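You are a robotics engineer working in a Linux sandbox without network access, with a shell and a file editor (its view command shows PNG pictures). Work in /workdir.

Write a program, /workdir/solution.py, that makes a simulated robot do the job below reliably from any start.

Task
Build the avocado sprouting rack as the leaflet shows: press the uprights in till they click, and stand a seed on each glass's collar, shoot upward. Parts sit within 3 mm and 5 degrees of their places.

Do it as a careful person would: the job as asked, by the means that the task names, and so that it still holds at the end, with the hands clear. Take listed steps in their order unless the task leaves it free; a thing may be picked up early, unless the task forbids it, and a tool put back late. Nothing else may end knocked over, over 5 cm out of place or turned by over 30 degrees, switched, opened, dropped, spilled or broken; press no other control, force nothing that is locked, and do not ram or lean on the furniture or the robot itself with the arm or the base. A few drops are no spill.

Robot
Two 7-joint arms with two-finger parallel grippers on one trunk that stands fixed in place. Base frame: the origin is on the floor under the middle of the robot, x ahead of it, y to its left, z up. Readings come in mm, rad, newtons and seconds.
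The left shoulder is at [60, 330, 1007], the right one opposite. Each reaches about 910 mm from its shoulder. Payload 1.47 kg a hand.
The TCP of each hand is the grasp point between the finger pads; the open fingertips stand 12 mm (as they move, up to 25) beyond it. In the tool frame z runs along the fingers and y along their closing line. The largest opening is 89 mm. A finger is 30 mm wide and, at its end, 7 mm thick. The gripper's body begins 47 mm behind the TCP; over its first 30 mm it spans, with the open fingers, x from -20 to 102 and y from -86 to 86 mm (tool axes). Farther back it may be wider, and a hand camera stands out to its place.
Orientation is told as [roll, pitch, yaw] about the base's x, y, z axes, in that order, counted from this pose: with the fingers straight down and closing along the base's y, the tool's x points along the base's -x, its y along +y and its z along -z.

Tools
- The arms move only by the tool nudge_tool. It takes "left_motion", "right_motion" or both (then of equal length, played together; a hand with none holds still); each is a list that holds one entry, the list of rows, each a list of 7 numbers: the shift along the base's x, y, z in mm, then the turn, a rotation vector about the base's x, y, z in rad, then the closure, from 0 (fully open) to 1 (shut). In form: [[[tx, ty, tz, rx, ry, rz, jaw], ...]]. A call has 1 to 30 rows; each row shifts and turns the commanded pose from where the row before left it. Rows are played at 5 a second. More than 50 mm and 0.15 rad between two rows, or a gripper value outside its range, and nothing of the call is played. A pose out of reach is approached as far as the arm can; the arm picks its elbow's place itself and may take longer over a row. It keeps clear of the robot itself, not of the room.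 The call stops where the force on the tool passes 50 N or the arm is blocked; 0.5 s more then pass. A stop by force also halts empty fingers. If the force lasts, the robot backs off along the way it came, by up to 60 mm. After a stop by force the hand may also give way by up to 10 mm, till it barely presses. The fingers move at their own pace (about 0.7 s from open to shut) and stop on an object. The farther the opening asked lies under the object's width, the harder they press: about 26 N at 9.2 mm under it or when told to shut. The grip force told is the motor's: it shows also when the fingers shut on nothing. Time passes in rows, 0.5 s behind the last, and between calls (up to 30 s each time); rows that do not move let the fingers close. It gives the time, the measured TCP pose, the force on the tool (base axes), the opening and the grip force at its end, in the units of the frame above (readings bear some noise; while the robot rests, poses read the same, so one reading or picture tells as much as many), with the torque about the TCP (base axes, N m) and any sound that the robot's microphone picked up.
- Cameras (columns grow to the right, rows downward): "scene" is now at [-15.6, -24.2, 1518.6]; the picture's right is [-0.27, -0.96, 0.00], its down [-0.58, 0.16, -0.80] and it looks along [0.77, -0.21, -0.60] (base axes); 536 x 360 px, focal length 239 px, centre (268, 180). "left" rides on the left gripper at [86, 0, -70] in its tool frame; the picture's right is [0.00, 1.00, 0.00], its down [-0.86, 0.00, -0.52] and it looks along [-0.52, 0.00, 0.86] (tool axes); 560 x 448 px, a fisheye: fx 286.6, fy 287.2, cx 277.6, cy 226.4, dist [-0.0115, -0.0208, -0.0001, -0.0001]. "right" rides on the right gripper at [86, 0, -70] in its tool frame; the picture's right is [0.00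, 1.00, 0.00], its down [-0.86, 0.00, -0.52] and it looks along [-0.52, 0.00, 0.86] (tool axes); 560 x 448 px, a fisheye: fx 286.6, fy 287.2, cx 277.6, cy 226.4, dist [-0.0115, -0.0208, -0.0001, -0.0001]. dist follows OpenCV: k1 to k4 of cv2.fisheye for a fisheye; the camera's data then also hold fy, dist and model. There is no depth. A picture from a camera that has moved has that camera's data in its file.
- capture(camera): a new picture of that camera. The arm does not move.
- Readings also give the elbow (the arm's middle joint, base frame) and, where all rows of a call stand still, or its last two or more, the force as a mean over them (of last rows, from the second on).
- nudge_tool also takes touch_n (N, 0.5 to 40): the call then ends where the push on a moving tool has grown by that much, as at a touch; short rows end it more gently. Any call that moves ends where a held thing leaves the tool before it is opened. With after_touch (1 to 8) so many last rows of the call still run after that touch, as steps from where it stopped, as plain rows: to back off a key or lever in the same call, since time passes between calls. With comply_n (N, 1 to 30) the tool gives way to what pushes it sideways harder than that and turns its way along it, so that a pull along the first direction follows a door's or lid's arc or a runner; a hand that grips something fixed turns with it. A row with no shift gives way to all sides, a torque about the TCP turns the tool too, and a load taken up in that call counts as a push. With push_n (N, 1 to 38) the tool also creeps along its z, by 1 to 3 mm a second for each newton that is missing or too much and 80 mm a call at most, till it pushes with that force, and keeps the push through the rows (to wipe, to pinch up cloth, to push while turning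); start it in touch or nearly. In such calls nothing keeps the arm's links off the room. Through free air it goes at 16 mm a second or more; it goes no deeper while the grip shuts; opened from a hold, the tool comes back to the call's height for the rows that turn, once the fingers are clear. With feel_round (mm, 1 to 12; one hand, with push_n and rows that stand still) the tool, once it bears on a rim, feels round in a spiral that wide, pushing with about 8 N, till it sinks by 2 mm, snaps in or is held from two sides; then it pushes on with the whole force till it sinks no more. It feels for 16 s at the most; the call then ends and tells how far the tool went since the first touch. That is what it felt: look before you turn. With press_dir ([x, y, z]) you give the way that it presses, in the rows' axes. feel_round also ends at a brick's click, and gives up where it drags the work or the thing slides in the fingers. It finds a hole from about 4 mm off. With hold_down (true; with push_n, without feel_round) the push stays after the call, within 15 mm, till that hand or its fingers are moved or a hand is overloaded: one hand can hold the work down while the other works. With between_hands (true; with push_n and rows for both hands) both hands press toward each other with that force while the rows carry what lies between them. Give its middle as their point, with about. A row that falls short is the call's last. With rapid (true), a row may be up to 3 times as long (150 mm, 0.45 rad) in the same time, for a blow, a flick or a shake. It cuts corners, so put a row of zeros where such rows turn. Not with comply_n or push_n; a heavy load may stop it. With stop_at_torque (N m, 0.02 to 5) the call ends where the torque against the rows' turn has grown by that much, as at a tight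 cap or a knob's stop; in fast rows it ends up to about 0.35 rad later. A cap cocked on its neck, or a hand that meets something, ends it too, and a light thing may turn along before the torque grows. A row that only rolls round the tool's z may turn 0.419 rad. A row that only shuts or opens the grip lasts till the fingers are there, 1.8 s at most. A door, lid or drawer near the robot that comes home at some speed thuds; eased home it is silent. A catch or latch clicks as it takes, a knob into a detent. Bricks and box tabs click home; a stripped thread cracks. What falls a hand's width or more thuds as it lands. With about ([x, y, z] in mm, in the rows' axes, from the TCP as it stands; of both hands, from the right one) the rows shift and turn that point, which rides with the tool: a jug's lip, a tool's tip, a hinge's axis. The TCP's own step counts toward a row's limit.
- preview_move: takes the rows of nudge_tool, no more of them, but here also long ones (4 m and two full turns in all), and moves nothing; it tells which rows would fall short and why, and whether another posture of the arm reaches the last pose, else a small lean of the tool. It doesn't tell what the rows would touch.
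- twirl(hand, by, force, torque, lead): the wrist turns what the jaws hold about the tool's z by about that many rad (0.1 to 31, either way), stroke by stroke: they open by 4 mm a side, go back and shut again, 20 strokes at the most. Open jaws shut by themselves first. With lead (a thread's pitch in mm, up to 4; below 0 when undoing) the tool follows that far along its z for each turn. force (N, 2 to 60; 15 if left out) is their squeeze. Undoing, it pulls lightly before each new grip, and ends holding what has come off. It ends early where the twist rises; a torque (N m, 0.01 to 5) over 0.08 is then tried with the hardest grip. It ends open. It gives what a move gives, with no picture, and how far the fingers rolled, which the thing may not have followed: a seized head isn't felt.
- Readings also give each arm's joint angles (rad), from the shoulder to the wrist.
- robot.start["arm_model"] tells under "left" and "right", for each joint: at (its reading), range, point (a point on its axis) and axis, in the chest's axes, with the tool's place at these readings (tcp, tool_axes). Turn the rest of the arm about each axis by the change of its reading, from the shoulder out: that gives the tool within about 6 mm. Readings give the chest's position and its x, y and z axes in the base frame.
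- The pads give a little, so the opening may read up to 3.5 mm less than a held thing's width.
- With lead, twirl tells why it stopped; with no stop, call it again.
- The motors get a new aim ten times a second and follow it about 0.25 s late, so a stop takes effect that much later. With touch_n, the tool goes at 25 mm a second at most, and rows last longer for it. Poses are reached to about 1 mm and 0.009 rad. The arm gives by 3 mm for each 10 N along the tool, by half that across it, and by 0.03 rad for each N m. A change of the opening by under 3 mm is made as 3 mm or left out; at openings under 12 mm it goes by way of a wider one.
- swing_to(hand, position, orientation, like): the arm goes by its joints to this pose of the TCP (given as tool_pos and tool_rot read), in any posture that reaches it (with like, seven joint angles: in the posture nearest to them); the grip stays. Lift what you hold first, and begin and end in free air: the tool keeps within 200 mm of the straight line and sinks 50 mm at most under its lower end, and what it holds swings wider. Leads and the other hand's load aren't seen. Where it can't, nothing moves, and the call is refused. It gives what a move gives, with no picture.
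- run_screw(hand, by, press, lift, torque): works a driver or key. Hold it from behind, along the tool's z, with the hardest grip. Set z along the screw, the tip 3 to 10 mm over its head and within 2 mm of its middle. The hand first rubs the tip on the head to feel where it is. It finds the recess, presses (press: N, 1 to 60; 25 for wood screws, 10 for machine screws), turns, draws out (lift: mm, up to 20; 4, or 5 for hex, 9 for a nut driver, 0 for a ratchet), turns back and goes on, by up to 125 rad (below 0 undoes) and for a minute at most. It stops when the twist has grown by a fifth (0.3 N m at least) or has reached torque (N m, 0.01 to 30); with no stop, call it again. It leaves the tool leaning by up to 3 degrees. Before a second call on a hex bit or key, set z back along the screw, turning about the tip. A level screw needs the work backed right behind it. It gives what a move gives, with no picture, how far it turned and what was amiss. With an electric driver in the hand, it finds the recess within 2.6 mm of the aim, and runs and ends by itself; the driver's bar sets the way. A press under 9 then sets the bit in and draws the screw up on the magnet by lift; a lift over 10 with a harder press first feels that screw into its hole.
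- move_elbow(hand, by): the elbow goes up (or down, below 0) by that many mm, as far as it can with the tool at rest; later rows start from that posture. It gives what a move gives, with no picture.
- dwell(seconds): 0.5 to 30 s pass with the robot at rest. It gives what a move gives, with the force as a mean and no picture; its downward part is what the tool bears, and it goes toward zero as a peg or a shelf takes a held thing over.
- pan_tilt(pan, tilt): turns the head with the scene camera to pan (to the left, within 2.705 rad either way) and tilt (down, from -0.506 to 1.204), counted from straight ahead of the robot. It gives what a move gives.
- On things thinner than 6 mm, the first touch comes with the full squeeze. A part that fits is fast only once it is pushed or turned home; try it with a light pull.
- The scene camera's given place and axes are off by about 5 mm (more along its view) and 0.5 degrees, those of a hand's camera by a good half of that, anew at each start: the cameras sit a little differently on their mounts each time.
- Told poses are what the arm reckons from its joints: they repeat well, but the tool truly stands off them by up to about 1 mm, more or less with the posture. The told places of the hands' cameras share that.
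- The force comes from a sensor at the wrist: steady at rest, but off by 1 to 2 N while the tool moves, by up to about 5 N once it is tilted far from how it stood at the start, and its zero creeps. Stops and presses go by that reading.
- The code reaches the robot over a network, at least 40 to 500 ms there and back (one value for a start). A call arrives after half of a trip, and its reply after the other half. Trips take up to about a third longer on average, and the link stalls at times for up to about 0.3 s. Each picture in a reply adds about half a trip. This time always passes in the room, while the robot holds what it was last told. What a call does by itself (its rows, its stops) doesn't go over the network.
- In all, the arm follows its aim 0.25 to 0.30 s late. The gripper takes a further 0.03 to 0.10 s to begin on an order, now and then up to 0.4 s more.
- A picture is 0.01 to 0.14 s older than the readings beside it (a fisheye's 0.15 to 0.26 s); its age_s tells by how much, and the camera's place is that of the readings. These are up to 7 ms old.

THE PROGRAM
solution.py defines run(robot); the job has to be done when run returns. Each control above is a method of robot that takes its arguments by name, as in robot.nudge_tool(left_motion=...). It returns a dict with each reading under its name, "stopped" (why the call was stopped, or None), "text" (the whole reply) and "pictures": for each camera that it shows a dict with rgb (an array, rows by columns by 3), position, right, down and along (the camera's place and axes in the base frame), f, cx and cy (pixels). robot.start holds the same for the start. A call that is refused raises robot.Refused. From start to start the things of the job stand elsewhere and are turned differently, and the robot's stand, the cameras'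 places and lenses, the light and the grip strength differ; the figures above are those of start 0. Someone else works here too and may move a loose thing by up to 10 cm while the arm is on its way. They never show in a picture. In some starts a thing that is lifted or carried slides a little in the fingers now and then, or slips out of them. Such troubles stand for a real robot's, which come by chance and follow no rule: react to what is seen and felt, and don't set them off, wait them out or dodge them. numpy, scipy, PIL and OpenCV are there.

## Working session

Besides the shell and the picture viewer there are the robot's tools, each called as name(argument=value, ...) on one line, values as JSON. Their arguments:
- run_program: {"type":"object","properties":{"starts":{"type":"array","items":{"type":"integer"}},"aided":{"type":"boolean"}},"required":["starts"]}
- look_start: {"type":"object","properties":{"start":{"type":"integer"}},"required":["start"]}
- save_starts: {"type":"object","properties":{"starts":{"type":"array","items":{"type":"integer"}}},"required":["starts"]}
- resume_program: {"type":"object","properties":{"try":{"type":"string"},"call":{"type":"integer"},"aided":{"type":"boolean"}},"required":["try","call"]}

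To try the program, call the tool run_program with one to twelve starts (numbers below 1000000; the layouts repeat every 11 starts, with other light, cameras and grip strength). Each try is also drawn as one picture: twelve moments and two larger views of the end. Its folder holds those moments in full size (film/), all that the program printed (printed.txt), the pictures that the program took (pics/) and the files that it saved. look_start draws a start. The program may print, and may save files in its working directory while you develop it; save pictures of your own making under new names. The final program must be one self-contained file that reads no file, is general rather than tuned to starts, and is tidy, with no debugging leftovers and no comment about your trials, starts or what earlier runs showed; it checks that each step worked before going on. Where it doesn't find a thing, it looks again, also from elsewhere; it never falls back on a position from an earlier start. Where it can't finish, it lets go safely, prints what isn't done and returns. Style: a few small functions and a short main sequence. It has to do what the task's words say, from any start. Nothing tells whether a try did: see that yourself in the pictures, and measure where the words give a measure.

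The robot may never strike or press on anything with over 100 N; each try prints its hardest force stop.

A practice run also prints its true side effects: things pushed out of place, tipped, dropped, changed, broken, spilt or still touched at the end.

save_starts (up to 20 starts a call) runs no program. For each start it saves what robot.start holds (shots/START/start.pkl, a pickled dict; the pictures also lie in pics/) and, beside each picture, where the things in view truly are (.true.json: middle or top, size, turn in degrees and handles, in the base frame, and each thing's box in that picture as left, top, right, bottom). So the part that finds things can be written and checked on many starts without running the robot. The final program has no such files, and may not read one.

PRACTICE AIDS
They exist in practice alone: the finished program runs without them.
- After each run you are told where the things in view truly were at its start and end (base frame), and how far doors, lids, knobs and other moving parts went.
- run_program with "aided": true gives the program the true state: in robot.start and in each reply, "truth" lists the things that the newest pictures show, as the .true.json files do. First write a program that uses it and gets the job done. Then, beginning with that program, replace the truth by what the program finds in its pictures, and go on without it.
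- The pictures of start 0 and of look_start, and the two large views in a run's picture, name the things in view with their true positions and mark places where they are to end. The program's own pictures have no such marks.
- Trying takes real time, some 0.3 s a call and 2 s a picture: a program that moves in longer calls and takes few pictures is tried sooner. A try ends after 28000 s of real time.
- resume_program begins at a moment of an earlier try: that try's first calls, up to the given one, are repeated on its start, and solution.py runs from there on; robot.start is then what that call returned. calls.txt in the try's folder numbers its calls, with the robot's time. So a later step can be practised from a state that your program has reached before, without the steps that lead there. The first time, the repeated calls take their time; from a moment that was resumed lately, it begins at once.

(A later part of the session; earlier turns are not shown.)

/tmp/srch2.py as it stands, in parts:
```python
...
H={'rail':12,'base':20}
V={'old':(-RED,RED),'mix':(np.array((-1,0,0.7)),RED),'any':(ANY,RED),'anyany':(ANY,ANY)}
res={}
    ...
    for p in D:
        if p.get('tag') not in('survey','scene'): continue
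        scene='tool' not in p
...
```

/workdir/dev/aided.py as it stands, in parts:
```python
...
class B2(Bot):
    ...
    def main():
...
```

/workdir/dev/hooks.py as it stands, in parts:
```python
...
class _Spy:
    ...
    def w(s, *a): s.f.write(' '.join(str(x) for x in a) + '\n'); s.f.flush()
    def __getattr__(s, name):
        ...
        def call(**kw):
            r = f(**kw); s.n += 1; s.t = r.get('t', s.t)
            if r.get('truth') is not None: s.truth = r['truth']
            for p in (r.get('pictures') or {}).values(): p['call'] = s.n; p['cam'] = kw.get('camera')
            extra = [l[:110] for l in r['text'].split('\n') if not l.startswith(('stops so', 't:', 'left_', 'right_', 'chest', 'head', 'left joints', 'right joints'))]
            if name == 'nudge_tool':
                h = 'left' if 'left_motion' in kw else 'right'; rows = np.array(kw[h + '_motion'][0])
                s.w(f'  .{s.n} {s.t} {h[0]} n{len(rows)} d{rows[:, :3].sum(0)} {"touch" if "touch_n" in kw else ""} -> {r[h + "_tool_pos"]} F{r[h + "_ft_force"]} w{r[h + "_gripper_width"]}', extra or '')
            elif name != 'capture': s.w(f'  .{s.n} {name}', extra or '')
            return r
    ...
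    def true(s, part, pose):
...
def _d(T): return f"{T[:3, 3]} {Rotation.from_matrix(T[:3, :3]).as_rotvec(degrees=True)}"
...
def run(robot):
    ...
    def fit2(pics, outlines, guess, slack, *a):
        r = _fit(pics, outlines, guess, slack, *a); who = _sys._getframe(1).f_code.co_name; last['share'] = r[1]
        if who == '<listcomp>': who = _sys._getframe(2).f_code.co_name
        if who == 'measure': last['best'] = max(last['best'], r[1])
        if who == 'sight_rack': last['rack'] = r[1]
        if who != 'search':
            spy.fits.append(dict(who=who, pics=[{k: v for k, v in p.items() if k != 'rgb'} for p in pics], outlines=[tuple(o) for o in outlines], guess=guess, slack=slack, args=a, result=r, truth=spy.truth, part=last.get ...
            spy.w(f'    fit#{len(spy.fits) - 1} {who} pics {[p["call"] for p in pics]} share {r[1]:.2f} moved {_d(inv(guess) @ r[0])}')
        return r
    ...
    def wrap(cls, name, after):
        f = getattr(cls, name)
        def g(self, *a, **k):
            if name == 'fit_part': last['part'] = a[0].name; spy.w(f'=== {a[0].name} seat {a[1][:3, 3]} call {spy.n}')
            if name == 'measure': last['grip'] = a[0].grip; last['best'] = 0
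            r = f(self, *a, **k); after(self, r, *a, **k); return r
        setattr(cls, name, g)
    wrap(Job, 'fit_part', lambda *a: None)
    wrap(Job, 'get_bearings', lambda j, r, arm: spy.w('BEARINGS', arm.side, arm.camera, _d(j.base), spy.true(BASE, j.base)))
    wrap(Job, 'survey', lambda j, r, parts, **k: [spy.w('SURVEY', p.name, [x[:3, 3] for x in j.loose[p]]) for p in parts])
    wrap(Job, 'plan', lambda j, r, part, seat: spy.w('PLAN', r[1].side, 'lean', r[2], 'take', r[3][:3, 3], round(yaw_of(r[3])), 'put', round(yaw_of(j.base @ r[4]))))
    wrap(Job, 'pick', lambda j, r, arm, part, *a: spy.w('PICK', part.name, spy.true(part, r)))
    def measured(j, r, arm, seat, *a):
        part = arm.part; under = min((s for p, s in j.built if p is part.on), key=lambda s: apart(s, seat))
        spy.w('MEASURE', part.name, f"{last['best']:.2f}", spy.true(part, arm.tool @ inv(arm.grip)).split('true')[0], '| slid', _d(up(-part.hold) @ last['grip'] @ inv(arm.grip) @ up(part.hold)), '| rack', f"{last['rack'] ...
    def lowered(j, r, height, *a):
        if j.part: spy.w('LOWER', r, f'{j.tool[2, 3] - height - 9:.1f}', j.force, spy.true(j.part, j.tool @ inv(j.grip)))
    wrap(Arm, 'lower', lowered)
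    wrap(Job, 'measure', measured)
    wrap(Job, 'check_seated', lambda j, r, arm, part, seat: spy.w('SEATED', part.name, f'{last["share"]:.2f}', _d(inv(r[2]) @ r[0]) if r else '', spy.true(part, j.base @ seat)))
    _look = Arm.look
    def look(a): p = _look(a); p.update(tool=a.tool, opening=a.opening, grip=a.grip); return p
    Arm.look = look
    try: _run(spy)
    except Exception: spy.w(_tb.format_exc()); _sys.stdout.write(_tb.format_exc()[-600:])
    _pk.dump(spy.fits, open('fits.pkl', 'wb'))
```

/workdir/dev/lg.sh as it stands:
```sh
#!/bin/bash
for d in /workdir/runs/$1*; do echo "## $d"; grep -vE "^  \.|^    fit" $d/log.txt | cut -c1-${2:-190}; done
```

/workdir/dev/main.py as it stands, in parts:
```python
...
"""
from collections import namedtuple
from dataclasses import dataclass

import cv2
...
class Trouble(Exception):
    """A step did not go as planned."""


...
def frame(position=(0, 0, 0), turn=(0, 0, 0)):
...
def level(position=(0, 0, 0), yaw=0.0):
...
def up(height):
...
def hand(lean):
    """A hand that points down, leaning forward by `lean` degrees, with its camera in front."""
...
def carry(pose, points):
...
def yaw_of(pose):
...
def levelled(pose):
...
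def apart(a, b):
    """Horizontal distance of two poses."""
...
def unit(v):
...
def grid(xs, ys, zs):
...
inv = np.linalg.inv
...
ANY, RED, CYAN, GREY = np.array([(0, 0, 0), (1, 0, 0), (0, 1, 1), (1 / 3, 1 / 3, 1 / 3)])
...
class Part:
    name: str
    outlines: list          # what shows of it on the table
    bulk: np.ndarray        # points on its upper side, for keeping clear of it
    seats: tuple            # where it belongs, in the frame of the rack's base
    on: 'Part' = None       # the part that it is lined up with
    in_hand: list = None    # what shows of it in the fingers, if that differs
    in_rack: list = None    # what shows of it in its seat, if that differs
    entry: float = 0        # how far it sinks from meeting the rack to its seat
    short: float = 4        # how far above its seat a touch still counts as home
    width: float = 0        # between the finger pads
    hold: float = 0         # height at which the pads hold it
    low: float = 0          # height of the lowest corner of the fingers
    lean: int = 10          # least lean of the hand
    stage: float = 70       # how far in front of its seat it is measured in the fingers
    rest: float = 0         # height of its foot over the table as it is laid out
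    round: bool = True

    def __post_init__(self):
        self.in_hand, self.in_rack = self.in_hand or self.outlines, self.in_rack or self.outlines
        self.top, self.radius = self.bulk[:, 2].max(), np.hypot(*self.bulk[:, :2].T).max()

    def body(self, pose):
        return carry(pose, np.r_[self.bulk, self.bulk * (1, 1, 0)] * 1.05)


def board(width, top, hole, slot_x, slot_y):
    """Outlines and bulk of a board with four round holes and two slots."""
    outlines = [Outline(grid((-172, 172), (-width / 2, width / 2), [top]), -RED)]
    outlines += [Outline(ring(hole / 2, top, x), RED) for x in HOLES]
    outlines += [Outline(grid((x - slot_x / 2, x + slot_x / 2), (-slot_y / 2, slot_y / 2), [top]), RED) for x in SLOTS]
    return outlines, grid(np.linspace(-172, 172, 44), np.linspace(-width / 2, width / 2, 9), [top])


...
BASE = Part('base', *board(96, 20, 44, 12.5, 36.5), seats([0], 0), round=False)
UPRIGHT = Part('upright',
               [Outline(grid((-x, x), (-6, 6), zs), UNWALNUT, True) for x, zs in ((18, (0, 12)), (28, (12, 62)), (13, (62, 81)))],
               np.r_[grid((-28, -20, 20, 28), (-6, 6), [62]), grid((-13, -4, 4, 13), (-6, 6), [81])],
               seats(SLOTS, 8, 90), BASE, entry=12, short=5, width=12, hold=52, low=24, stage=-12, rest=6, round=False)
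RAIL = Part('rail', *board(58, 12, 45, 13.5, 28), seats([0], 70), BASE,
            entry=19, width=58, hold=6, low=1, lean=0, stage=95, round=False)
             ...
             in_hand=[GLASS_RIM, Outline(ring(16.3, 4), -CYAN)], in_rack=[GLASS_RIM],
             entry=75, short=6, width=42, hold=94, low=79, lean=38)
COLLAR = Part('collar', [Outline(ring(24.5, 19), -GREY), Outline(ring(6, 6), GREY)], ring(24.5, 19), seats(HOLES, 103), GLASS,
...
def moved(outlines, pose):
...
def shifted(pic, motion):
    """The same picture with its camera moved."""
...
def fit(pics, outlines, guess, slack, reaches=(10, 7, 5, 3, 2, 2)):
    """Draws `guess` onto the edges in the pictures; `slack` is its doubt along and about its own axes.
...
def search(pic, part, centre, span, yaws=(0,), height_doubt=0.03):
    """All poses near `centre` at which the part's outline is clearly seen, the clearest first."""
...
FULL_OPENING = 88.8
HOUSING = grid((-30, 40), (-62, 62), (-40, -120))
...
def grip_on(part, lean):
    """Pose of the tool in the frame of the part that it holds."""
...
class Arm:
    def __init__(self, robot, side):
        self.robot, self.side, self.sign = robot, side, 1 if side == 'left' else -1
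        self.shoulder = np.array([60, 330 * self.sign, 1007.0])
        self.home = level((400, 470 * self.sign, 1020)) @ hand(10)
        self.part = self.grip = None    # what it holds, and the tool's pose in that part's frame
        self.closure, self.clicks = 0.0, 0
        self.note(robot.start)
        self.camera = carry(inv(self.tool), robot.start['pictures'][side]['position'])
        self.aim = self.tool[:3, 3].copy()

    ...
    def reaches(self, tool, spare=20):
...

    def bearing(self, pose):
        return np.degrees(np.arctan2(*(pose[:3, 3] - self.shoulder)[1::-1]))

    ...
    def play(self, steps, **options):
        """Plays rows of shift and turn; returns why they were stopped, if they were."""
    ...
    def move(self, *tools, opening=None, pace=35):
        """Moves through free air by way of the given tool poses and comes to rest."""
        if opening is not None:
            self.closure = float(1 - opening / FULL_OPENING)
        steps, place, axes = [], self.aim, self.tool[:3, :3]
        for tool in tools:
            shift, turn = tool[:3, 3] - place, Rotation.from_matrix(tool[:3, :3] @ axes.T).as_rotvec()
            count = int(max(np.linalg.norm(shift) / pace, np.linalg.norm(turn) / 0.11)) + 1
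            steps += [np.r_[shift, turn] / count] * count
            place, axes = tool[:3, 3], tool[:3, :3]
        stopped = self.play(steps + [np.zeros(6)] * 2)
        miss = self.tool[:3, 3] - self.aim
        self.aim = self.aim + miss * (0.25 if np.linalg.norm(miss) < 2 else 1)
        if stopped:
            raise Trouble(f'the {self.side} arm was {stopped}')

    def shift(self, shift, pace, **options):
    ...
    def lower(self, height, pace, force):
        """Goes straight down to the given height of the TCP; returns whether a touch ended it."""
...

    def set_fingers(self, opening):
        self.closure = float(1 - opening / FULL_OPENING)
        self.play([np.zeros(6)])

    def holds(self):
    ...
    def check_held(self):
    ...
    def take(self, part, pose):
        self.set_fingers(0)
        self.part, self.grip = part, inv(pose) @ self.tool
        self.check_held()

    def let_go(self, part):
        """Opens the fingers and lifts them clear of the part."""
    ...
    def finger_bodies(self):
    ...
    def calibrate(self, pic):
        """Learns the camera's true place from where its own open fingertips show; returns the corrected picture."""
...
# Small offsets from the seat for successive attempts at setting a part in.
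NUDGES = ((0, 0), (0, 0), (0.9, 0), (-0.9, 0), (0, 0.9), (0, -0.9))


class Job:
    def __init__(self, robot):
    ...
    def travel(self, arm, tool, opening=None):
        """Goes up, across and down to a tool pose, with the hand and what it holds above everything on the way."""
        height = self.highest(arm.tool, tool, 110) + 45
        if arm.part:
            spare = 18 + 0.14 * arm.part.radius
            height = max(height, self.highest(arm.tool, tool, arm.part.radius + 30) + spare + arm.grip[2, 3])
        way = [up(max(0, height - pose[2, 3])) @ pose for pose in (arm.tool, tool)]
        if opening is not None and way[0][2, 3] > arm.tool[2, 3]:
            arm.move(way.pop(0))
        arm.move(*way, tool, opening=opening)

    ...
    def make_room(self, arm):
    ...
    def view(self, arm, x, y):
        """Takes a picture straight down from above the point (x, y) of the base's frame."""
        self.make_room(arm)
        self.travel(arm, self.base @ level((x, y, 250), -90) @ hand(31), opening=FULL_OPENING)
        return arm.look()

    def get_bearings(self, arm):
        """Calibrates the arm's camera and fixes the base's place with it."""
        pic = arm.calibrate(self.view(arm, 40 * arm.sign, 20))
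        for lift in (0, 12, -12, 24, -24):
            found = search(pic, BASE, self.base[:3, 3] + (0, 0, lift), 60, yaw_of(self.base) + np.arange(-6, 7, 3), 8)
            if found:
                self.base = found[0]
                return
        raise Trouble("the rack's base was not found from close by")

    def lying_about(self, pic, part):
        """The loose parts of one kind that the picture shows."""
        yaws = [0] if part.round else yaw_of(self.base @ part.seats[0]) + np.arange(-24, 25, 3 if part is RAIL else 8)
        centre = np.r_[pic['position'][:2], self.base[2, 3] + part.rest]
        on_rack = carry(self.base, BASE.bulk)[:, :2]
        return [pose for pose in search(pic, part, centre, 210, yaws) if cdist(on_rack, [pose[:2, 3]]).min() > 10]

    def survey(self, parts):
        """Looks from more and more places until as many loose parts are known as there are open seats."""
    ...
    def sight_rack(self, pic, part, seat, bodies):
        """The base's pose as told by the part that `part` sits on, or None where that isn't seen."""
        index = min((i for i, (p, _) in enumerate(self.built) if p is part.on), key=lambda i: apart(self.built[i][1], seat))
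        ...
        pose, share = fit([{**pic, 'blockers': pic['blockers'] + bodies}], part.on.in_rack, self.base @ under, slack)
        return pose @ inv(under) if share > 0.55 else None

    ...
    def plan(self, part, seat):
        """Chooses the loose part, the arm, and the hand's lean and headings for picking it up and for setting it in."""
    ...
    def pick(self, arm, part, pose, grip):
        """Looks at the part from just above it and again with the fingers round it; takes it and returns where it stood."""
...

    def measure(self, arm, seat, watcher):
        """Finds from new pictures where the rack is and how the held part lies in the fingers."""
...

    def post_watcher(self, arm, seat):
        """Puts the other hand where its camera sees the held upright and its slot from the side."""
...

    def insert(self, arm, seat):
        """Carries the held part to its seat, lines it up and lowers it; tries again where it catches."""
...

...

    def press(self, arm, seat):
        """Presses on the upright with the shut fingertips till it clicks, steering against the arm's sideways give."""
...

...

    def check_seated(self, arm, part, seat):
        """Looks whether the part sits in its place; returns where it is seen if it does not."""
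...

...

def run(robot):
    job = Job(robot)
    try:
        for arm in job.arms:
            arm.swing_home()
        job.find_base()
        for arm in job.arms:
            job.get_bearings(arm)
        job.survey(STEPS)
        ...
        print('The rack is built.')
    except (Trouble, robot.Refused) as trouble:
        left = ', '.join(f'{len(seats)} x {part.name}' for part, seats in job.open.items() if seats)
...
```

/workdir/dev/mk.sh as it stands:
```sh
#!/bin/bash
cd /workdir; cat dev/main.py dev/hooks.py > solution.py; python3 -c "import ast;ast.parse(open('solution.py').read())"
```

View /workdir/pics/a.png

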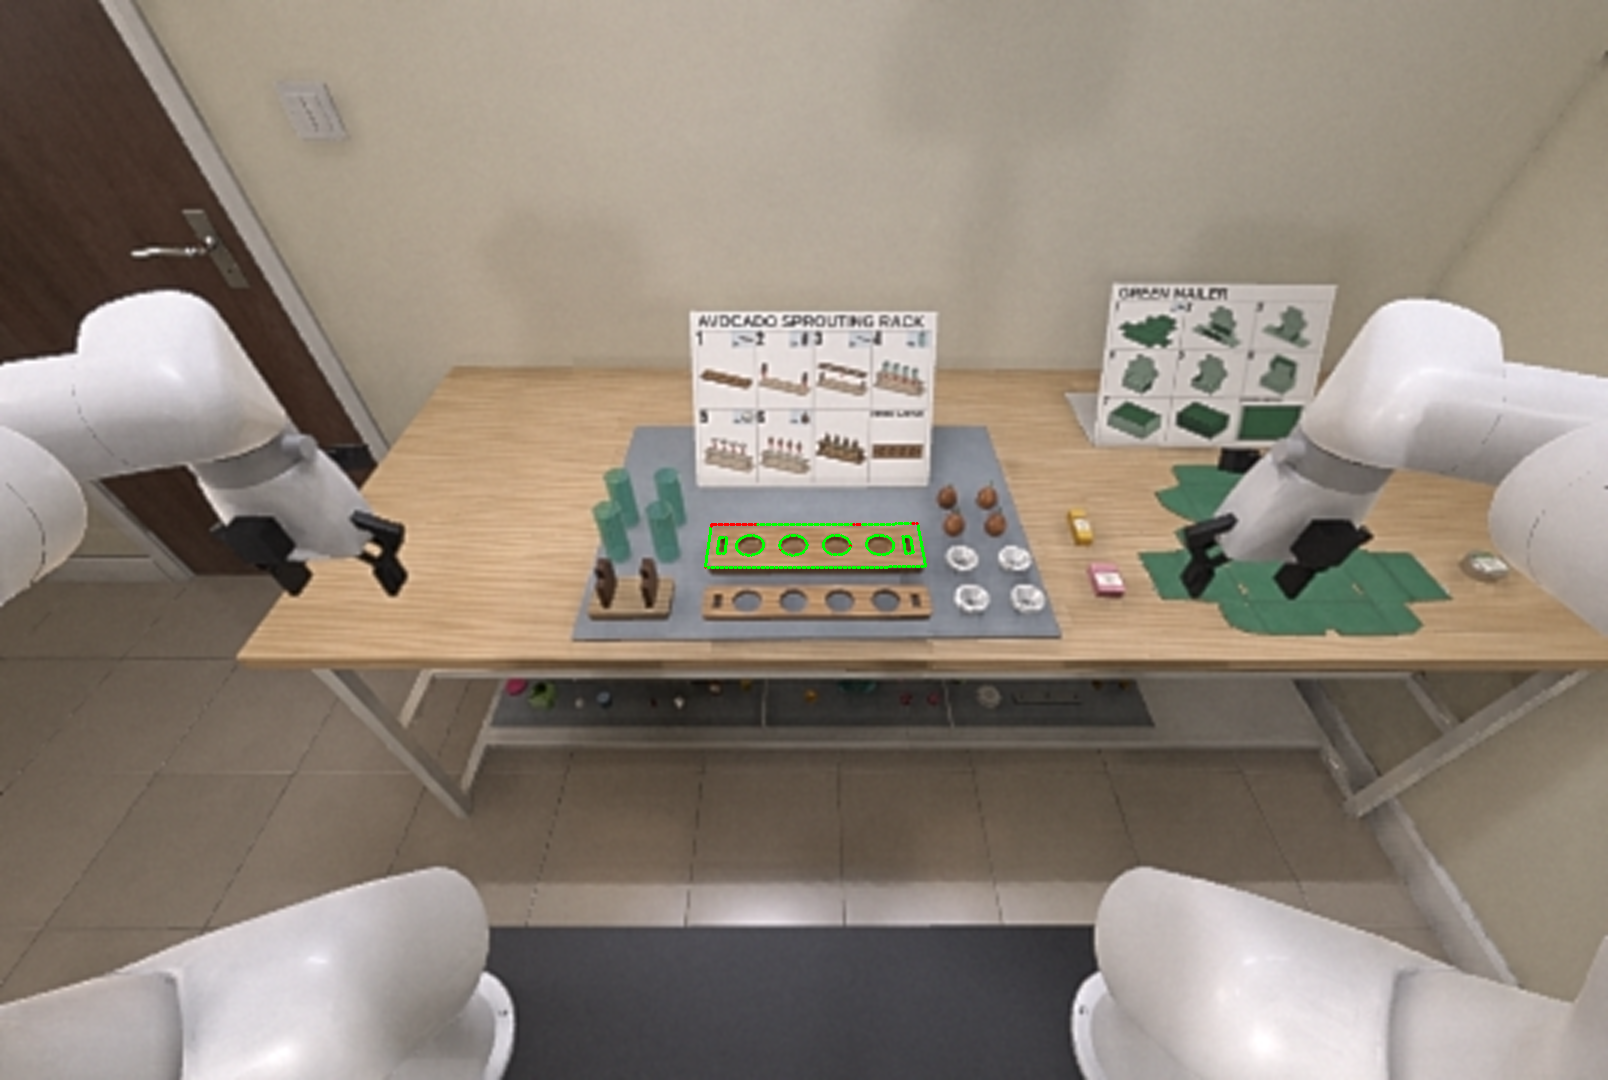

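```bash
cd /workdir; sed -i "s/not in('survey','scene')/not in('top88',)/; s/,'anyany':(ANY,ANY)//; s/'old':(-RED,RED),//" /tmp/srch2.py; time python3 /tmp/srch2.py; for s in 2 3 4 5; do dev/lg.sh 019_start$s 170 | grep -E "##|SEATED (upright|rail|glass)|LOWER" | sed -n 1,14p | cut -c1-150; done; grep -c "heard" runs/019*/log.txt
```

```text
[('scene', 'scene'), ('survey', 'left'), ('top88', 'left'), ('top45', 'left'), ('top14', 'left'), ('az', 'left'), ('slot', 'left'), ('slothigh', 'left'), ('parts', 'left'), ('survey', 'right'), ('top88', 'right'), ('top45', 'right'), ('top14', 'right'), ('az', 'right'), ('slot', 'right'), ('slothigh', 'right'), ('parts', 'right')]
('rail', 'left', 'mix') 0.98/0.80 0.98/0.80 0.98/0.82 0.97/0.79 0.97/0.81 0.98/0.77 0.97/0.81 0.98/0.81 0.98/0.80 0.98/0.80
('rail', 'left', 'any') 0.97/0.80 0.98/0.81 0.98/0.82 0.97/0.78 0.97/0.81 0.98/0.77 0.98/0.81 0.97/0.82 0.98/0.79 0.98/0.80
('rail', 'right', 'mix') 0.99/0.81 0.99/0.83 0.98/0.80 0.98/0.83 0.98/0.81 0.98/0.82 0.98/0.80 0.98/0.82 0.98/0.83 0.99/0.82
('rail', 'right', 'any') 0.98/0.82 0.99/0.83 0.97/0.80 0.97/0.83 0.98/0.82 0.98/0.82 0.98/0.81 0.99/0.82 0.98/0.83 0.98/0.82
## /workdir/runs/019_start2
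LOWER True 4.1 [-1.7  1.5  0.8] err [-0.6 -0.9  1.2] tilt 0.1/1 true [695.0, -156.0, 804.0] yaw -90.0
SEATED upright 0.00 [0. 0. 0.] [ 0.  0. -0.] err [-0.7  0.9 -1.9] tilt 0.0/0 true [695.0, -157.0, 803.0] yaw -90.0
LOWER True 13.0 [-0.6  0.2 -0.9] err [0.4 0.5 1.1] tilt 0.1/1 true [695.0, 143.0, 813.0] yaw -90.0
LOWER True 20.5 [-1.1  0.9  0.7] err [-0.   0.1  7.6] tilt 0.4/3 true [696.0, 143.0, 814.0] yaw -91.0
LOWER True 4.1 [-0.3  0.6  0.2] err [-0.4 -0.5  1.2] tilt 0.3/0 true [696.0, 144.0, 804.0] yaw -90.0
SEATED upright 0.66 [-1.1  0.1 -0.7] [ 0.1 -0.4  0.2] err [-0.6  0.1 -1.9] tilt 0.0/0 true [696.0, 143.0, 803.0] yaw -90.0
LOWER True 1.2 [ 0.5 -0.7  0.4] err [-0.9 -0.1 -0.1] tilt 0.2/0 true [695.0, -6.0, 830.0] yaw -90.0
SEATED rail 0.66 [-0.6  0.3  1.1] [-0.2 -0.2  0.2] err [-0.7  0.4 -1.4] tilt 0.0/0 true [695.0, -6.0, 830.0] yaw -90.0
LOWER True 1.3 [-0.5  1.2 -0.5] err [-0.6  0.5 -0.1] tilt 0.2/0 true [694.0, -112.0, 813.0] yaw -127.0
SEATED glass 1.00 [-0.2 -0.9  1.4] [0.3 0.1 0. ] err [-0.   1.6 -1.4] tilt 0.0/0 true [694.0, -112.0, 813.0] yaw -127.0
LOWER True 0.8 [-0.1  0.4 -1. ] err [-0.9 -0.2 -1.6] tilt 0.1/0 true [695.0, -40.0, 814.0] yaw -120.0
SEATED glass 1.00 [-0.4  0.1  0.4] [-0.1 -0.  -0. ] err [-0.6 -0.7 -1.4] tilt 0.0/0 true [695.0, -40.0, 813.0] yaw -120.0
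LOWER True 0.7 [-0.5  1.1 -1.3] err [-0.2 -0.3 -1.6] tilt 0.3/0 true [695.0, 29.0, 814.0] yaw -110.0
## /workdir/runs/019_start3
LOWER True 2.8 [-0.3 -0.4  1. ] err [-0.2 -0.4  0.4] tilt 0.1/1 true [710.0, -185.0, 804.0] yaw -88.0
SEATED upright 0.96 [-0.4 -0.  -1.5] [-0.1 -0.7  0.2] err [-0.6 -0.1 -1.5] tilt 0.0/0 true [710.0, -185.0, 803.0] yaw -88.0
LOWER True 6.6 [-0.3  0.   1.2] err [-0.5  0.3  4.1] tilt 0.3/0 true [697.0, 114.0, 804.0] yaw -88.0
LOWER True 12.9 [-0.1 -0.4  0. ] err [-0.3 -0.4  1.4] tilt 0.1/0 true [697.0, 115.0, 813.0] yaw -88.0
LOWER True 3.9 [ 0.6 -0.3  0.4] err [ 0.7 -0.1  1.4] tilt 0.2/0 true [696.0, 115.0, 804.0] yaw -88.0
SEATED upright 0.63 [-0.1  0.9 -0.6] [ 0.4 -0.1  0.2] err [-0.8 -0.5 -1.5] tilt 0.0/0 true [697.0, 115.0, 803.0] yaw -88.0
LOWER True 0.5 [-0.3 -0.3  0.5] err [ 0.8 -0.7 -0.5] tilt 0.3/0 true [702.0, -34.0, 830.0] yaw -87.0
SEATED rail 0.61 [1.1 1.1 0.3] [-0.1  0.2  0. ] err [ 0.8 -1.7 -1. ] tilt 0.0/0 true [702.0, -34.0, 830.0] yaw -87.0
LOWER True 0.6 [ 0.5 -0.5 -0.2] err [ 0.2 -0.2 -1.3] tilt 0.4/0 true [707.0, -139.0, 814.0] yaw -124.0
SEATED glass 1.00 [ 0.  -0.4  0.2] [ 0.1 -0.1  0. ] err [ 0.1  0.7 -1. ] tilt 0.0/0 true [707.0, -139.0, 813.0] yaw -124.0
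LOWER True 0.5 [ 0.4 -0.5  0.3] err [ 0.6  0.2 -1.4] tilt 0.2/0 true [704.0, -69.0, 814.0] yaw -125.0
SEATED glass 1.00 [-0.  -0.2  0.3] [-0.  0. -0.] err [ 0.2  0.3 -1. ] tilt 0.0/0 true [704.0, -69.0, 813.0] yaw -125.0
LOWER True 0.7 [0.4 0.  0.7] err [-0.3  0.3 -0.3] tilt 0.2/0 true [701.0, 0.0, 813.0] yaw -105.0
## /workdir/runs/019_start4
LOWER True 10.9 [-0.8 -0.5  0.5] err [-0.1 -0.2  0.3] tilt 0.1/0 true [699.0, -228.0, 813.0] yaw -90.0
LOWER True 11.4 [-0.3 -0.5  0.2] err [ 0.1 -0.1  0.8] tilt 0.2/0 true [699.0, -228.0, 813.0] yaw -90.0
LOWER True 2.1 [ 0.1 -1.4  0.8] err [0.1 0.1 0.6] tilt 0.1/0 true [699.0, -228.0, 804.0] yaw -90.0
SEATED upright 0.94 [-0.5  1.3 -3. ] [ 0.  -0.9  0.2] err [ 0.   0.3 -0.6] tilt 0.0/0 true [699.0, -228.0, 803.0] yaw -89.0
LOWER True 2.6 [0.3 0.  0.5] err [-0.4 -0.8  1.1] tilt 0.2/0 true [697.0, 72.0, 804.0] yaw -90.0
SEATED upright 0.62 [ 0.3  0.2 -0.8] [ 0.2 -0.2 -0.1] err [-0.6 -0.3 -0.6] tilt 0.0/0 true [697.0, 72.0, 803.0] yaw -90.0
LOWER True 0.3 [-0.1 -2.3 -0.2] err [0.4 0.4 0.3] tilt 0.2/0 true [698.0, -77.0, 830.0] yaw -90.0
SEATED rail 0.51 [ 1.  -1.1  3.2] [-1.5 -1.1  0. ] err [-0.6  0.9 -0.1] tilt 0.0/0 true [698.0, -77.0, 830.0] yaw -90.0
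LOWER True 2.4 [ 0.8 -1.1  0.4] err [-1.5 -0.8  1.4] tilt 0.4/0 true [700.0, -183.0, 814.0] yaw -120.0
SEATED glass 1.00 [ 0.5 -0.4 -2.4] [0.3 0.2 0. ] err [-1.7 -0.1 -0.1] tilt 0.0/0 true [700.0, -183.0, 813.0] yaw -120.0
LOWER True -1.5 [ 0.1 -0.6  0.8] err [-1.3 -1.1 -2.6] tilt 0.2/0 true [700.0, -112.0, 814.0] yaw -120.0
SEATED glass 1.00 [ 0.3  0.2 -2.4] [-0. -0. -0.] err [-1.5 -1.3 -0.1] tilt 0.0/0 true [700.0, -112.0, 813.0] yaw -120.0
LOWER True -1.1 [ 1.  -0.7  0.8] err [-0.9 -1.  -2.2] tilt 0.0/0 true [699.0, -42.0, 814.0] yaw -110.0
## /workdir/runs/019_start5
LOWER True 14.0 [-0.2  0.   0.4] err [ 0.2 -1.3  1.2] tilt 0.2/1 true [712.0, -177.0, 815.0] yaw -88.0
LOWER True 13.4 [-0.3 -0.5  0.1] err [-0.1 -0.6  1.6] tilt 0.4/1 true [712.0, -179.0, 814.0] yaw -88.0
LOWER True 14.2 [-0.2  0.3  0.1] err [-0.5 -0.7  1.5] tilt 0.4/2 true [712.0, -177.0, 815.0] yaw -88.0
LOWER True 3.4 [-0.1 -0.5  0.6] err [ 0.4 -0.4  1.7] tilt 0.1/1 true [711.0, -180.0, 804.0] yaw -88.0
SEATED upright 0.96 [-0.8  0.1 -2. ] [ 0.5 -0.8 -0.2] err [ 0.2  1.  -0.7] tilt 0.0/0 true [711.0, -180.0, 803.0] yaw -87.0
LOWER True 2.6 [ 0.  -0.3  0.6] err [2.  0.5 0.9] tilt 0.1/1 true [694.0, 120.0, 804.0] yaw -87.0
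SEATED upright 0.41 [-0.9  0.5 -0.5] [ 0.6 -0.5  0.1] err [ 1.   0.3 -0.7] tilt 0.0/0 true [695.0, 120.0, 803.0] yaw -87.0
LOWER True 1.1 [ 0.  -0.3  0.2] err [ 0.2 -0.2  0.9] tilt 0.2/0 true [702.0, -30.0, 830.0] yaw -87.0
SEATED rail 0.46 [-0.1 -0.3  0.3] [0.3 0.1 0. ] err [-0.6 -0.2 -0.2] tilt 0.0/0 true [702.0, -30.0, 830.0] yaw -87.0
LOWER True 11.1 [ 0.  -1.3 -0.6] err [ 0.1  0.3 -0.1] tilt 0.1/1 true [709.0, -135.0, 824.0] yaw -121.0
LOWER True 3.0 [ 0.1 -1.7  0.4] err [0.3 0.3 2.8] tilt 0.2/0 true [710.0, -135.0, 813.0] yaw -119.0
SEATED glass 1.00 [-0.1  0.2  0.8] [ 0. -0.  0.] err [-0.1  0.1 -0.2] tilt 0.0/0 true [710.0, -135.0, 813.0] yaw -119.0
LOWER True 10.5 [-0.1 -1.6 -1. ] err [ 0.5 -0.1 -0.7] tilt 0.1/0 true [706.0, -65.0, 824.0] yaw -124.0
runs/019_start2/log.txt:2
runs/019_start3/log.txt:2
runs/019_start4/log.txt:2
runs/019_start5/log.txt:2
real	1m40.395s
user	1m39.836s
sys	0m0.212s
```

```bash
cd /workdir; cp dev/main.py dev/main_v2.py; cat > /tmp/ed.py <<'E'
import re
s=open('/workdir/dev/main.py').read()
def rep(a,b):
    global s
    assert s.count(a)==1,(s.count(a),a)
    s=s.replace(a,b)
rep("from collections import namedtuple\n","from collections import namedtuple\nfrom contextlib import suppress\n")
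rep("    round: bool = True\n","    round: bool = True\n    snug: bool = False      # whether to feel for the hole when it catches on the rim\n")
rep("[top]), -RED)]","[top]), ANY)]")
rep("stage=-12, rest=6, round=False)","stage=-12, rest=6, round=False, snug=True)")
rep("low=79, lean=38)","low=79, lean=38, snug=True)")
# arm
rep("""        self.part = self.grip = None    # what it holds, and the tool's pose in that part's frame
""","""        self.part = None                # what it holds
        self.taken = self.grip = None   # the tool's pose in that part's frame: as it was taken, and as last measured
""")
rep("""    def bearing(self, pose):""",'''    def within_reach(self, tool):
        """The tool pose, drawn toward the shoulder as far as the arm needs."""
        while not self.reaches(tool, 5):
            tool = frame(unit(self.shoulder - tool[:3, 3]) * (2, 2, 0)) @ tool
        return tool

    def bearing(self, pose):''')
rep("""        if stopped:
            raise Trouble(f'the {self.side} arm was {stopped}')
""","""        if stopped or np.linalg.norm(miss) > 5:
            raise Trouble(f'the {self.side} arm was {stopped or "kept from its aim"}')
""")
rep("""    def set_fingers(self, opening):""",'''    def feel_for_hole(self):
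        self.play([np.zeros(6)] * 3, push_n=8, feel_round=2.5, press_dir=[0, 0, -1])
        self.aim = self.tool[:3, 3].copy()

    def set_fingers(self, opening):''')
rep("""        self.part, self.grip = part, inv(pose) @ self.tool
""","""        self.part = part
        self.taken = self.grip = inv(pose) @ self.tool
""")
# job
rep("""NUDGES = ((0, 0), (0, 0), (0.9, 0), (-0.9, 0), (0, 0.9), (0, -0.9))
""","""NUDGES = ((0, 0), (0, 0), (0.9, 0), (-0.9, 0), (0, 0.9), (0, -0.9))
# Ways in which a part may have shifted in the fingers: forward and down in mm, and its tilt in degrees.
SLIDES = [frame((x, 0, z), (0, tilt, 0)) for x, z, tilt in grid((0, -2, 2), (0, -4, -8, -12), (0, -3, 3, -6, 6, -9, 9))]
""")
rep("way = [up(max(0, height - pose[2, 3])) @ pose for pose in (arm.tool, tool)]",
    "way = [arm.within_reach(up(max(0, height - pose[2, 3])) @ pose) for pose in (arm.tool, tool)]")
rep("""        self.travel(arm, self.base @ level((x, y, 250), -90) @ hand(31), opening=FULL_OPENING)
""","""        tool = arm.within_reach(self.base @ level((x, y, 250), -90) @ hand(31))
        self.travel(arm, tool, opening=None if arm.part else FULL_OPENING)
""")
a=s.index("    def get_bearings"); b=s.index("    def lying_about")
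s=s[:a]+'''    def find_rack(self, pic):
        """Fixes the base's place from the rack's upper board in a picture taken above it."""
        upper, seat = [(part, seat) for part, seat in self.built if part in (BASE, RAIL)][-1]
        for lift in (0, 12, -12, 24, -24):
            centre = carry(self.base @ seat, (0, 0, lift))
            found = search(pic, upper, centre, 120, yaw_of(self.base) + np.arange(-15, 16, 3), 8)
            if found:
                self.base = found[0] @ inv(seat)
                return
        raise Trouble('the rack was not found from close by')

'''+s[b:]
rep("share > 0.55 else None","share > 0.5 else None")
a=s.index("    def measure"); b=s.index("    def post_watcher")
s=s[:a]+'''    def measure(self, arm, seat):
        """Finds from new pictures where the rack is and how the held part lies; returns whether the rack was seen."""
        part, pivot = arm.part, up(arm.part.hold)
        watcher = self.post_watcher(arm, seat) if part is UPRIGHT else None
        pics, held = [arm.look()], part.body(arm.tool @ inv(arm.grip))
        base = self.sight_rack(pics[0], part, seat, [held])
        if base is None:
            return False
        if watcher:
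            side = watcher.look()
            other = self.sight_rack(side, part, seat, [held, *arm.finger_bodies(), carry(arm.tool, HOUSING)])
            if other is not None:
                side['blockers'] += [*arm.finger_bodies(), carry(arm.tool, HOUSING)]
                pics.append(shifted(side, base @ inv(other)))
        self.base = level((*base[:2, 3], self.base[2, 3]), yaw_of(base))
        outlines, taken = moved(part.in_hand, inv(pivot)), arm.tool @ inv(arm.taken) @ pivot
        fits = [fit(pics, outlines, taken @ slide, (3, 0.4, 3, 0.3, 4, 0.4), (6, 4, 3, 2, 2)) for slide in SLIDES]
        seen, share = max(fits, key=lambda f: f[1] + 0.04 * (f is fits[0]))
        if share > 0.45:
            arm.grip = pivot @ inv(seen) @ arm.tool
        return True

'''+s[b:]
a=s.index("    def insert"); b=s.index("    def press")
s=s[:a]+'''    def set_in(self, arm, home):
        """Lowers the held part till it touches; returns whether that is in its seat."""
        part = arm.part
        for again in range(3 if part.snug else 1):
            if again:
                arm.feel_for_hole()
            touched = arm.lower(home[2, 3] - 9, 2, 4 if part.round else 6)
            arm.check_held()
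            if not touched or arm.tool[2, 3] < home[2, 3] + part.short:
                return touched
        return False

    def insert(self, arm, seat):
        """Carries the held part to its seat, lines it up and sets it in; tries again where it catches."""
        part = arm.part
        for dx, dy in NUDGES:
            self.travel(arm, arm.within_reach(self.base @ frame((0, part.stage, part.entry + 30)) @ seat @ arm.grip))
            if not self.measure(arm, seat):
                self.find_rack(self.view(arm, 40 * arm.sign, 60))
                continue
            home = self.base @ frame((dx, dy, 0)) @ seat @ arm.grip
            if not arm.reaches(home, 5):
                break
            self.travel(arm, up(part.entry + 5) @ home)
            if self.set_in(arm, home):
                return True
            arm.move(up(part.entry + 20) @ home, pace=15)
        return False

    def put_back(self, arm, pose):
        """Sets the held part down where it stood or, if the way there is barred, on what lies below."""
        with suppress(Trouble):
            self.travel(arm, arm.within_reach(up(25) @ pose @ arm.grip))
        arm.lower((pose @ arm.grip)[2, 3] - 10, 2, 4)

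'''+s[b:]
a=s.index("    def check_seated"); b=s.index("def run(robot)")
s=s[:a]+'''    def click_in(self, arm, seat, clicks):
        """Presses the upright till more than `clicks` clicks have been heard."""
        for _ in range(3):
            if self.clicks() == clicks:
                self.press(arm, seat)
        if self.clicks() == clicks:
            raise Unfinished('an upright does not click')

    def astray(self, arm, part, seat):
        """Looks at the part that was set in, if need be again from above; returns its pose if it sits badly."""
        goal, slack = self.base @ seat, (3, 3, 3, 1.5, 1.5, 0.01 if part.round else 1)
        for look in (arm.look, lambda: self.view(arm, seat[0, 3], 60)):
            seen, share = fit([look()], part.in_rack, goal, slack)
            if share > 0.5 and apart(seen, goal) < 3.5 and abs(seen[2, 3] - goal[2, 3]) < 5:
                return None
        if share < 0.5:
            raise Trouble(f'the {part.name} is not seen in its place')
        return levelled(seen)

    def fit_part(self, part, seat):
        """Fetches one loose part and sets it into its seat; returns its pose if it sits badly."""
        index, arm, lean, pose, goal = self.plan(part, seat)
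        self.make_room(arm)
        clicks, done = self.clicks(), False
        try:
            pose = self.pick(arm, part, pose, grip_on(part, lean))
            del self.loose[part][index]
            done = self.insert(arm, goal)
        finally:
            if arm.holds() and not done:
                self.put_back(arm, pose)
            arm.let_go(part)
        if not done:
            raise Trouble(f'the {part.name} does not go into its place')
        return self.click_in(arm, goal, clicks) if part is UPRIGHT else self.astray(arm, part, goal)

    def build(self, part):
        """Fills all seats of one kind of part, beginning with the one farthest from where the parts lie."""
        for _ in range(len(part.seats) + 6):
            try:
                if not self.loose[part]:
                    self.survey([part])
                if not self.loose[part]:
                    raise Unfinished(f'no loose {part.name} can be found')
                self.open[part].sort(key=lambda seat: apart(self.base @ seat, self.loose[part][0]))
                astray = self.fit_part(part, self.open[part][-1])
            except Trouble as trouble:
                print(f'Looking again: {trouble}.')
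                self.loose[part] = []
                continue
            if astray is not None:
                print(f'Taking the {part.name} again: it sits badly.')
                self.loose[part] = [astray]
                continue
            self.built.append((part, self.open[part].pop()))
            if not self.open[part]:
                return
        raise Unfinished(f'a {part.name} could not be put in place')


'''+s[b:]
rep('''    """A step did not go as planned."""
''','''    """A step did not go as planned, but may be tried again."""


class Unfinished(Exception):
    """The job cannot be finished."""
''')
rep("job.get_bearings(arm)","job.find_rack(arm.calibrate(job.view(arm, 40 * arm.sign, 20)))")
rep("except (Trouble, robot.Refused)","except (Trouble, Unfinished, robot.Refused)")
rep("""    for arm in job.arms:
        job.make_room(arm)""","""    for arm in job.arms:
        with suppress(Trouble):
            job.make_room(arm)""")
open('/workdir/dev/main.py','w').write(s)

h=open('/workdir/dev/hooks.py').read()
h=h.replace("wrap(Job, 'get_bearings', lambda j, r, arm: spy.w('BEARINGS', arm.side, arm.camera, _d(j.base), spy.true(BASE, j.base)))","wrap(Job, 'find_rack', lambda j, r, pic: spy.w('BEARINGS', _d(j.base), spy.true(BASE, j.base)))")
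h=h.replace("""    wrap(Job, 'check_seated', lambda j, r, arm, part, seat: spy.w('SEATED', part.name, f'{last["share"]:.2f}', _d(inv(r[2]) @ r[0]) if r else '', spy.true(part, j.base @ seat)))""",
"""    wrap(Job, 'astray', lambda j, r, arm, part, seat: spy.w('SEATED', part.name, f'{last["share"]:.2f}', _d(inv(j.base @ seat) @ last['pose']), r is None, spy.true(part, j.base @ seat)))
    wrap(Job, 'click_in', lambda j, r, arm, seat, c: spy.w('CLICKED', spy.true(UPRIGHT, j.base @ seat)))
    wrap(Arm, 'feel_for_hole', lambda a, r: spy.w('FEEL', a.force, spy.true(a.part, a.tool @ inv(a.grip))))""")
h=h.replace("last['share'] = r[1]","last['share'] = r[1]; last['pose'] = r[0]")
h=h.replace("        if who != 'search':\n","        if who == 'measure': last['n'] += 1\n        if who != 'search' and (who != 'measure' or last['n'] == 1):\n")
h=h.replace("last['grip'] = a[0].grip; last['best'] = 0","last['grip'] = a[0].taken; last['best'] = 0; last['n'] = 0")
h=h.replace("p.update(tool=a.tool, opening=a.opening, grip=a.grip)","p.update(tool=a.tool, opening=a.opening, grip=a.taken)")
h=h.replace("extra = [l[:110]","extra = [l[:200]")
open('/workdir/dev/hooks.py','w').write(h)
E
python3 /tmp/ed.py && dev/mk.sh && wc -l dev/main.py
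```

```text
796 dev/main.py
```

run_program(starts=[6,7,8,9], aided=true)

```text
start 6: the program ran to its end; ended at 570 s after 259 calls; force stops 0; side effects: none; picture: runs/021_start6/film.png
truly, at the start (base frame, mm): rack base middle [695.0, -80.0, 764.0], turned -90.0 degrees; sprouting glass middle [692.0, 160.0, 806.0], turned -90.0 degrees; sprouting glass middle [692.0, 240.0, 806.0], turned -90.0 degrees; sprouting glass middle [772.0, 160.0, 806.0], turned -90.0 degrees; sprouting glass middle [772.0, 240.0, 806.0], turned -90.0 degrees; rack rail middle [585.0, -79.0, 760.0], turned -90.0 degrees; seed collar middle [583.0, -314.0, 763.0], turned -90.0 degrees; sprouted seed middle [739.0, -315.0, 785.0], turned -90.0 degrees; seed collar middle [582.0, -399.0, 763.0], turned -90.0 degrees; sprouted seed middle [738.0, -385.0, 785.0], turned -40.0 degrees; seed collar middle [665.0, -314.0, 763.0], turned -90.0 degrees; sprouted seed middle [807.0, -316.0, 785.0], turned 10.0 degrees; seed collar middle [664.0, -399.0, 763.0], turned -90.0 degrees; sprouted seed middle [806.0, -386.0, 785.0], turned 60.0 degrees; rack upright middle [595.0, 233.0, 800.0], turned -90.0 degrees; rack upright middle [595.0, 169.0, 800.0], turned -90.0 degrees
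truly, at the end (base frame, mm): rack base middle [692.0, -75.0, 764.0], turned -91.0 degrees; sprouting glass middle [692.0, 30.0, 813.0], turned -121.0 degrees; sprouting glass middle [690.0, -181.0, 813.0], turned -122.0 degrees; sprouting glass middle [693.0, -41.0, 813.0], turned -112.0 degrees; sprouting glass middle [691.0, -111.0, 813.0], turned -122.0 degrees; rack rail middle [691.0, -76.0, 830.0], turned -91.0 degrees; seed collar middle [693.0, 30.0, 867.0], turned -61.0 degrees; sprouted seed middle [692.0, -41.0, 894.0], turned -76.0 degrees; seed collar middle [693.0, -41.0, 867.0], turned -32.0 degrees; sprouted seed middle [691.0, 31.0, 894.0], turned -23.0 degrees; seed collar middle [690.0, -181.0, 867.0], turned -81.0 degrees; sprouted seed middle [691.0, -111.0, 894.0], turned 24.0 degrees; seed collar middle [691.0, -111.0, 867.0], turned -42.0 degrees; sprouted seed middle [691.0, -181.0, 894.0], turned 68.0 degrees; rack upright middle [694.0, 75.0, 803.0], turned -91.0 degrees; rack upright middle [690.0, -225.0, 803.0], turned -91.0 degrees
[258] The rack is built.

start 7: the program ran to its end; ended at 544 s after 253 calls; force stops 0; side effects: none; picture: runs/021_start7/film.png
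truly, at the start (base frame, mm): rack base middle [698.0, -38.0, 764.0], turned -88.0 degrees; sprouting glass middle [686.0, 202.0, 806.0], turned -88.0 degrees; sprouting glass middle [684.0, 282.0, 806.0], turned -88.0 degrees; sprouting glass middle [766.0, 204.0, 806.0], turned -88.0 degrees; sprouting glass middle [764.0, 284.0, 806.0], turned -88.0 degrees; rack rail middle [588.0, -41.0, 760.0], turned -88.0 degrees; seed collar middle [594.0, -276.0, 763.0], turned -88.0 degrees; sprouted seed middle [750.0, -272.0, 785.0], turned -88.0 degrees; seed collar middle [596.0, -361.0, 763.0], turned -88.0 degrees; sprouted seed middle [752.0, -342.0, 785.0], turned -38.0 degrees; seed collar middle [676.0, -274.0, 763.0], turned -88.0 degrees; sprouted seed middle [818.0, -270.0, 785.0], turned 12.0 degrees; seed collar middle [678.0, -359.0, 763.0], turned -88.0 degrees; sprouted seed middle [820.0, -340.0, 785.0], turned 62.0 degrees; rack upright middle [587.0, 271.0, 800.0], turned -88.0 degrees; rack upright middle [589.0, 207.0, 800.0], turned -88.0 degrees
truly, at the end (base frame, mm): rack base middle [701.0, -36.0, 764.0], turned -89.0 degrees; sprouting glass middle [701.0, 69.0, 813.0], turned -128.0 degrees; sprouting glass middle [703.0, -72.0, 813.0], turned -128.0 degrees; sprouting glass middle [701.0, 0.0, 813.0], turned -107.0 degrees; sprouting glass middle [704.0, -141.0, 813.0], turned -125.0 degrees; rack rail middle [702.0, -36.0, 830.0], turned -89.0 degrees; seed collar middle [704.0, -72.0, 867.0], turned -48.0 degrees; sprouted seed middle [701.0, 1.0, 894.0], turned -30.0 degrees; seed collar middle [701.0, 0.0, 867.0], turned -37.0 degrees; sprouted seed middle [701.0, 70.0, 894.0], turned 3.0 degrees; seed collar middle [705.0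, -142.0, 867.0], turned -78.0 degrees; sprouted seed middle [706.0, -142.0, 894.0], turned 53.0 degrees; seed collar middle [702.0, 69.0, 867.0], turned -57.0 degrees; sprouted seed middle [704.0, -72.0, 894.0], turned 104.0 degrees; rack upright middle [699.0, 114.0, 803.0], turned -89.0 degrees; rack upright middle [704.0, -186.0, 803.0], turned -89.0 degrees
[252] The rack is built.

start 8: the program ran to its end; ended at 455 s after 244 calls; force stops 0; side effects: none; picture: runs/021_start8/film.png
truly, at the start (base frame, mm): rack base middle [699.0, -30.0, 764.0], turned -90.0 degrees; sprouting glass middle [692.0, 210.0, 806.0], turned -90.0 degrees; sprouting glass middle [691.0, 290.0, 806.0], turned -90.0 degrees; sprouting glass middle [772.0, 211.0, 806.0], turned -90.0 degrees; sprouting glass middle [771.0, 291.0, 806.0], turned -90.0 degrees; rack rail middle [589.0, -30.0, 760.0], turned -90.0 degrees; seed collar middle [590.0, -265.0, 763.0], turned -90.0 degrees; sprouted seed middle [746.0, -264.0, 785.0], turned -90.0 degrees; seed collar middle [591.0, -350.0, 763.0], turned -90.0 degrees; sprouted seed middle [747.0, -334.0, 785.0], turned -40.0 degrees; seed collar middle [672.0, -265.0, 763.0], turned -90.0 degrees; sprouted seed middle [814.0, -264.0, 785.0], turned 10.0 degrees; seed collar middle [673.0, -350.0, 763.0], turned -90.0 degrees; sprouted seed middle [815.0, -334.0, 785.0], turned 60.0 degrees; rack upright middle [594.0, 282.0, 800.0], turned -90.0 degrees; rack upright middle [595.0, 218.0, 800.0], turned -90.0 degrees
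truly, at the end (base frame, mm): rack base middle [698.0, -29.0, 764.0], turned -89.0 degrees; sprouting glass middle [698.0, 76.0, 813.0], turned -130.0 degrees; sprouting glass middle [698.0, -64.0, 813.0], turned -119.0 degrees; sprouting glass middle [699.0, 6.0, 813.0], turned -110.0 degrees; sprouting glass middle [699.0, -134.0, 813.0], turned -130.0 degrees; rack rail middle [698.0, -29.0, 830.0], turned -90.0 degrees; seed collar middle [699.0, -64.0, 867.0], turned -49.0 degrees; sprouted seed middle [700.0, -65.0, 894.0], turned -55.0 degrees; seed collar middle [699.0, 6.0, 867.0], turned -40.0 degrees; sprouted seed middle [698.0, 5.0, 894.0], turned -19.0 degrees; seed collar middle [699.0, -134.0, 867.0], turned -79.0 degrees; sprouted seed middle [698.0, -134.0, 894.0], turned 38.0 degrees; seed collar middle [698.0, 76.0, 867.0], turned -60.0 degrees; sprouted seed middle [698.0, 75.0, 894.0], turned 99.0 degrees; rack upright middle [697.0, 121.0, 803.0], turned -90.0 degrees; rack upright middle [700.0, -179.0, 803.0], turned -89.0 degrees
[243] The rack is built.

start 9: the program ran to its end; ended at 556 s after 251 calls; force stops 0; side effects: none; picture: runs/021_start9/film.png
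truly, at the start (base frame, mm): rack base middle [710.0, -78.0, 764.0], turned -88.0 degrees; sprouting glass middle [695.0, 161.0, 806.0], turned -88.0 degrees; sprouting glass middle [692.0, 241.0, 806.0], turned -88.0 degrees; sprouting glass middle [775.0, 165.0, 806.0], turned -88.0 degrees; sprouting glass middle [772.0, 244.0, 806.0], turned -88.0 degrees; rack rail middle [600.0, -83.0, 760.0], turned -88.0 degrees; seed collar middle [610.0, -318.0, 763.0], turned -88.0 degrees; sprouted seed middle [766.0, -311.0, 785.0], turned -88.0 degrees; seed collar middle [614.0, -403.0, 763.0], turned -88.0 degrees; sprouted seed middle [769.0, -381.0, 785.0], turned -38.0 degrees; seed collar middle [692.0, -314.0, 763.0], turned -88.0 degrees; sprouted seed middle [834.0, -308.0, 785.0], turned 12.0 degrees; seed collar middle [696.0, -399.0, 763.0], turned -88.0 degrees; sprouted seed middle [837.0, -378.0, 785.0], turned 62.0 degrees; rack upright middle [596.0, 229.0, 800.0], turned -88.0 degrees; rack upright middle [598.0, 165.0, 800.0], turned -88.0 degrees
truly, at the end (base frame, mm): rack base middle [713.0, -77.0, 764.0], turned -88.0 degrees; sprouting glass middle [710.0, 30.0, 813.0], turned -128.0 degrees; sprouting glass middle [717.0, -180.0, 813.0], turned -117.0 degrees; sprouting glass middle [711.0, -41.0, 813.0], turned -107.0 degrees; sprouting glass middle [714.0, -110.0, 813.0], turned -119.0 degrees; rack rail middle [713.0, -76.0, 830.0], turned -88.0 degrees; seed collar middle [711.0, 30.0, 867.0], turned -55.0 degrees; sprouted seed middle [712.0, -42.0, 894.0], turned -49.0 degrees; seed collar middle [711.0, -42.0, 867.0], turned -25.0 degrees; sprouted seed middle [712.0, 30.0, 894.0], turned 16.0 degrees; seed collar middle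 [717.0, -181.0, 867.0], turned -80.0 degrees; sprouted seed middle [714.0, -112.0, 894.0], turned 68.0 degrees; seed collar middle [714.0, -111.0, 867.0], turned -35.0 degrees; sprouted seed middle [717.0, -182.0, 894.0], turned 103.0 degrees; rack upright middle [708.0, 73.0, 803.0], turned -88.0 degrees; rack upright middle [717.0, -227.0, 803.0], turned -88.0 degrees
[250] The rack is built.
```

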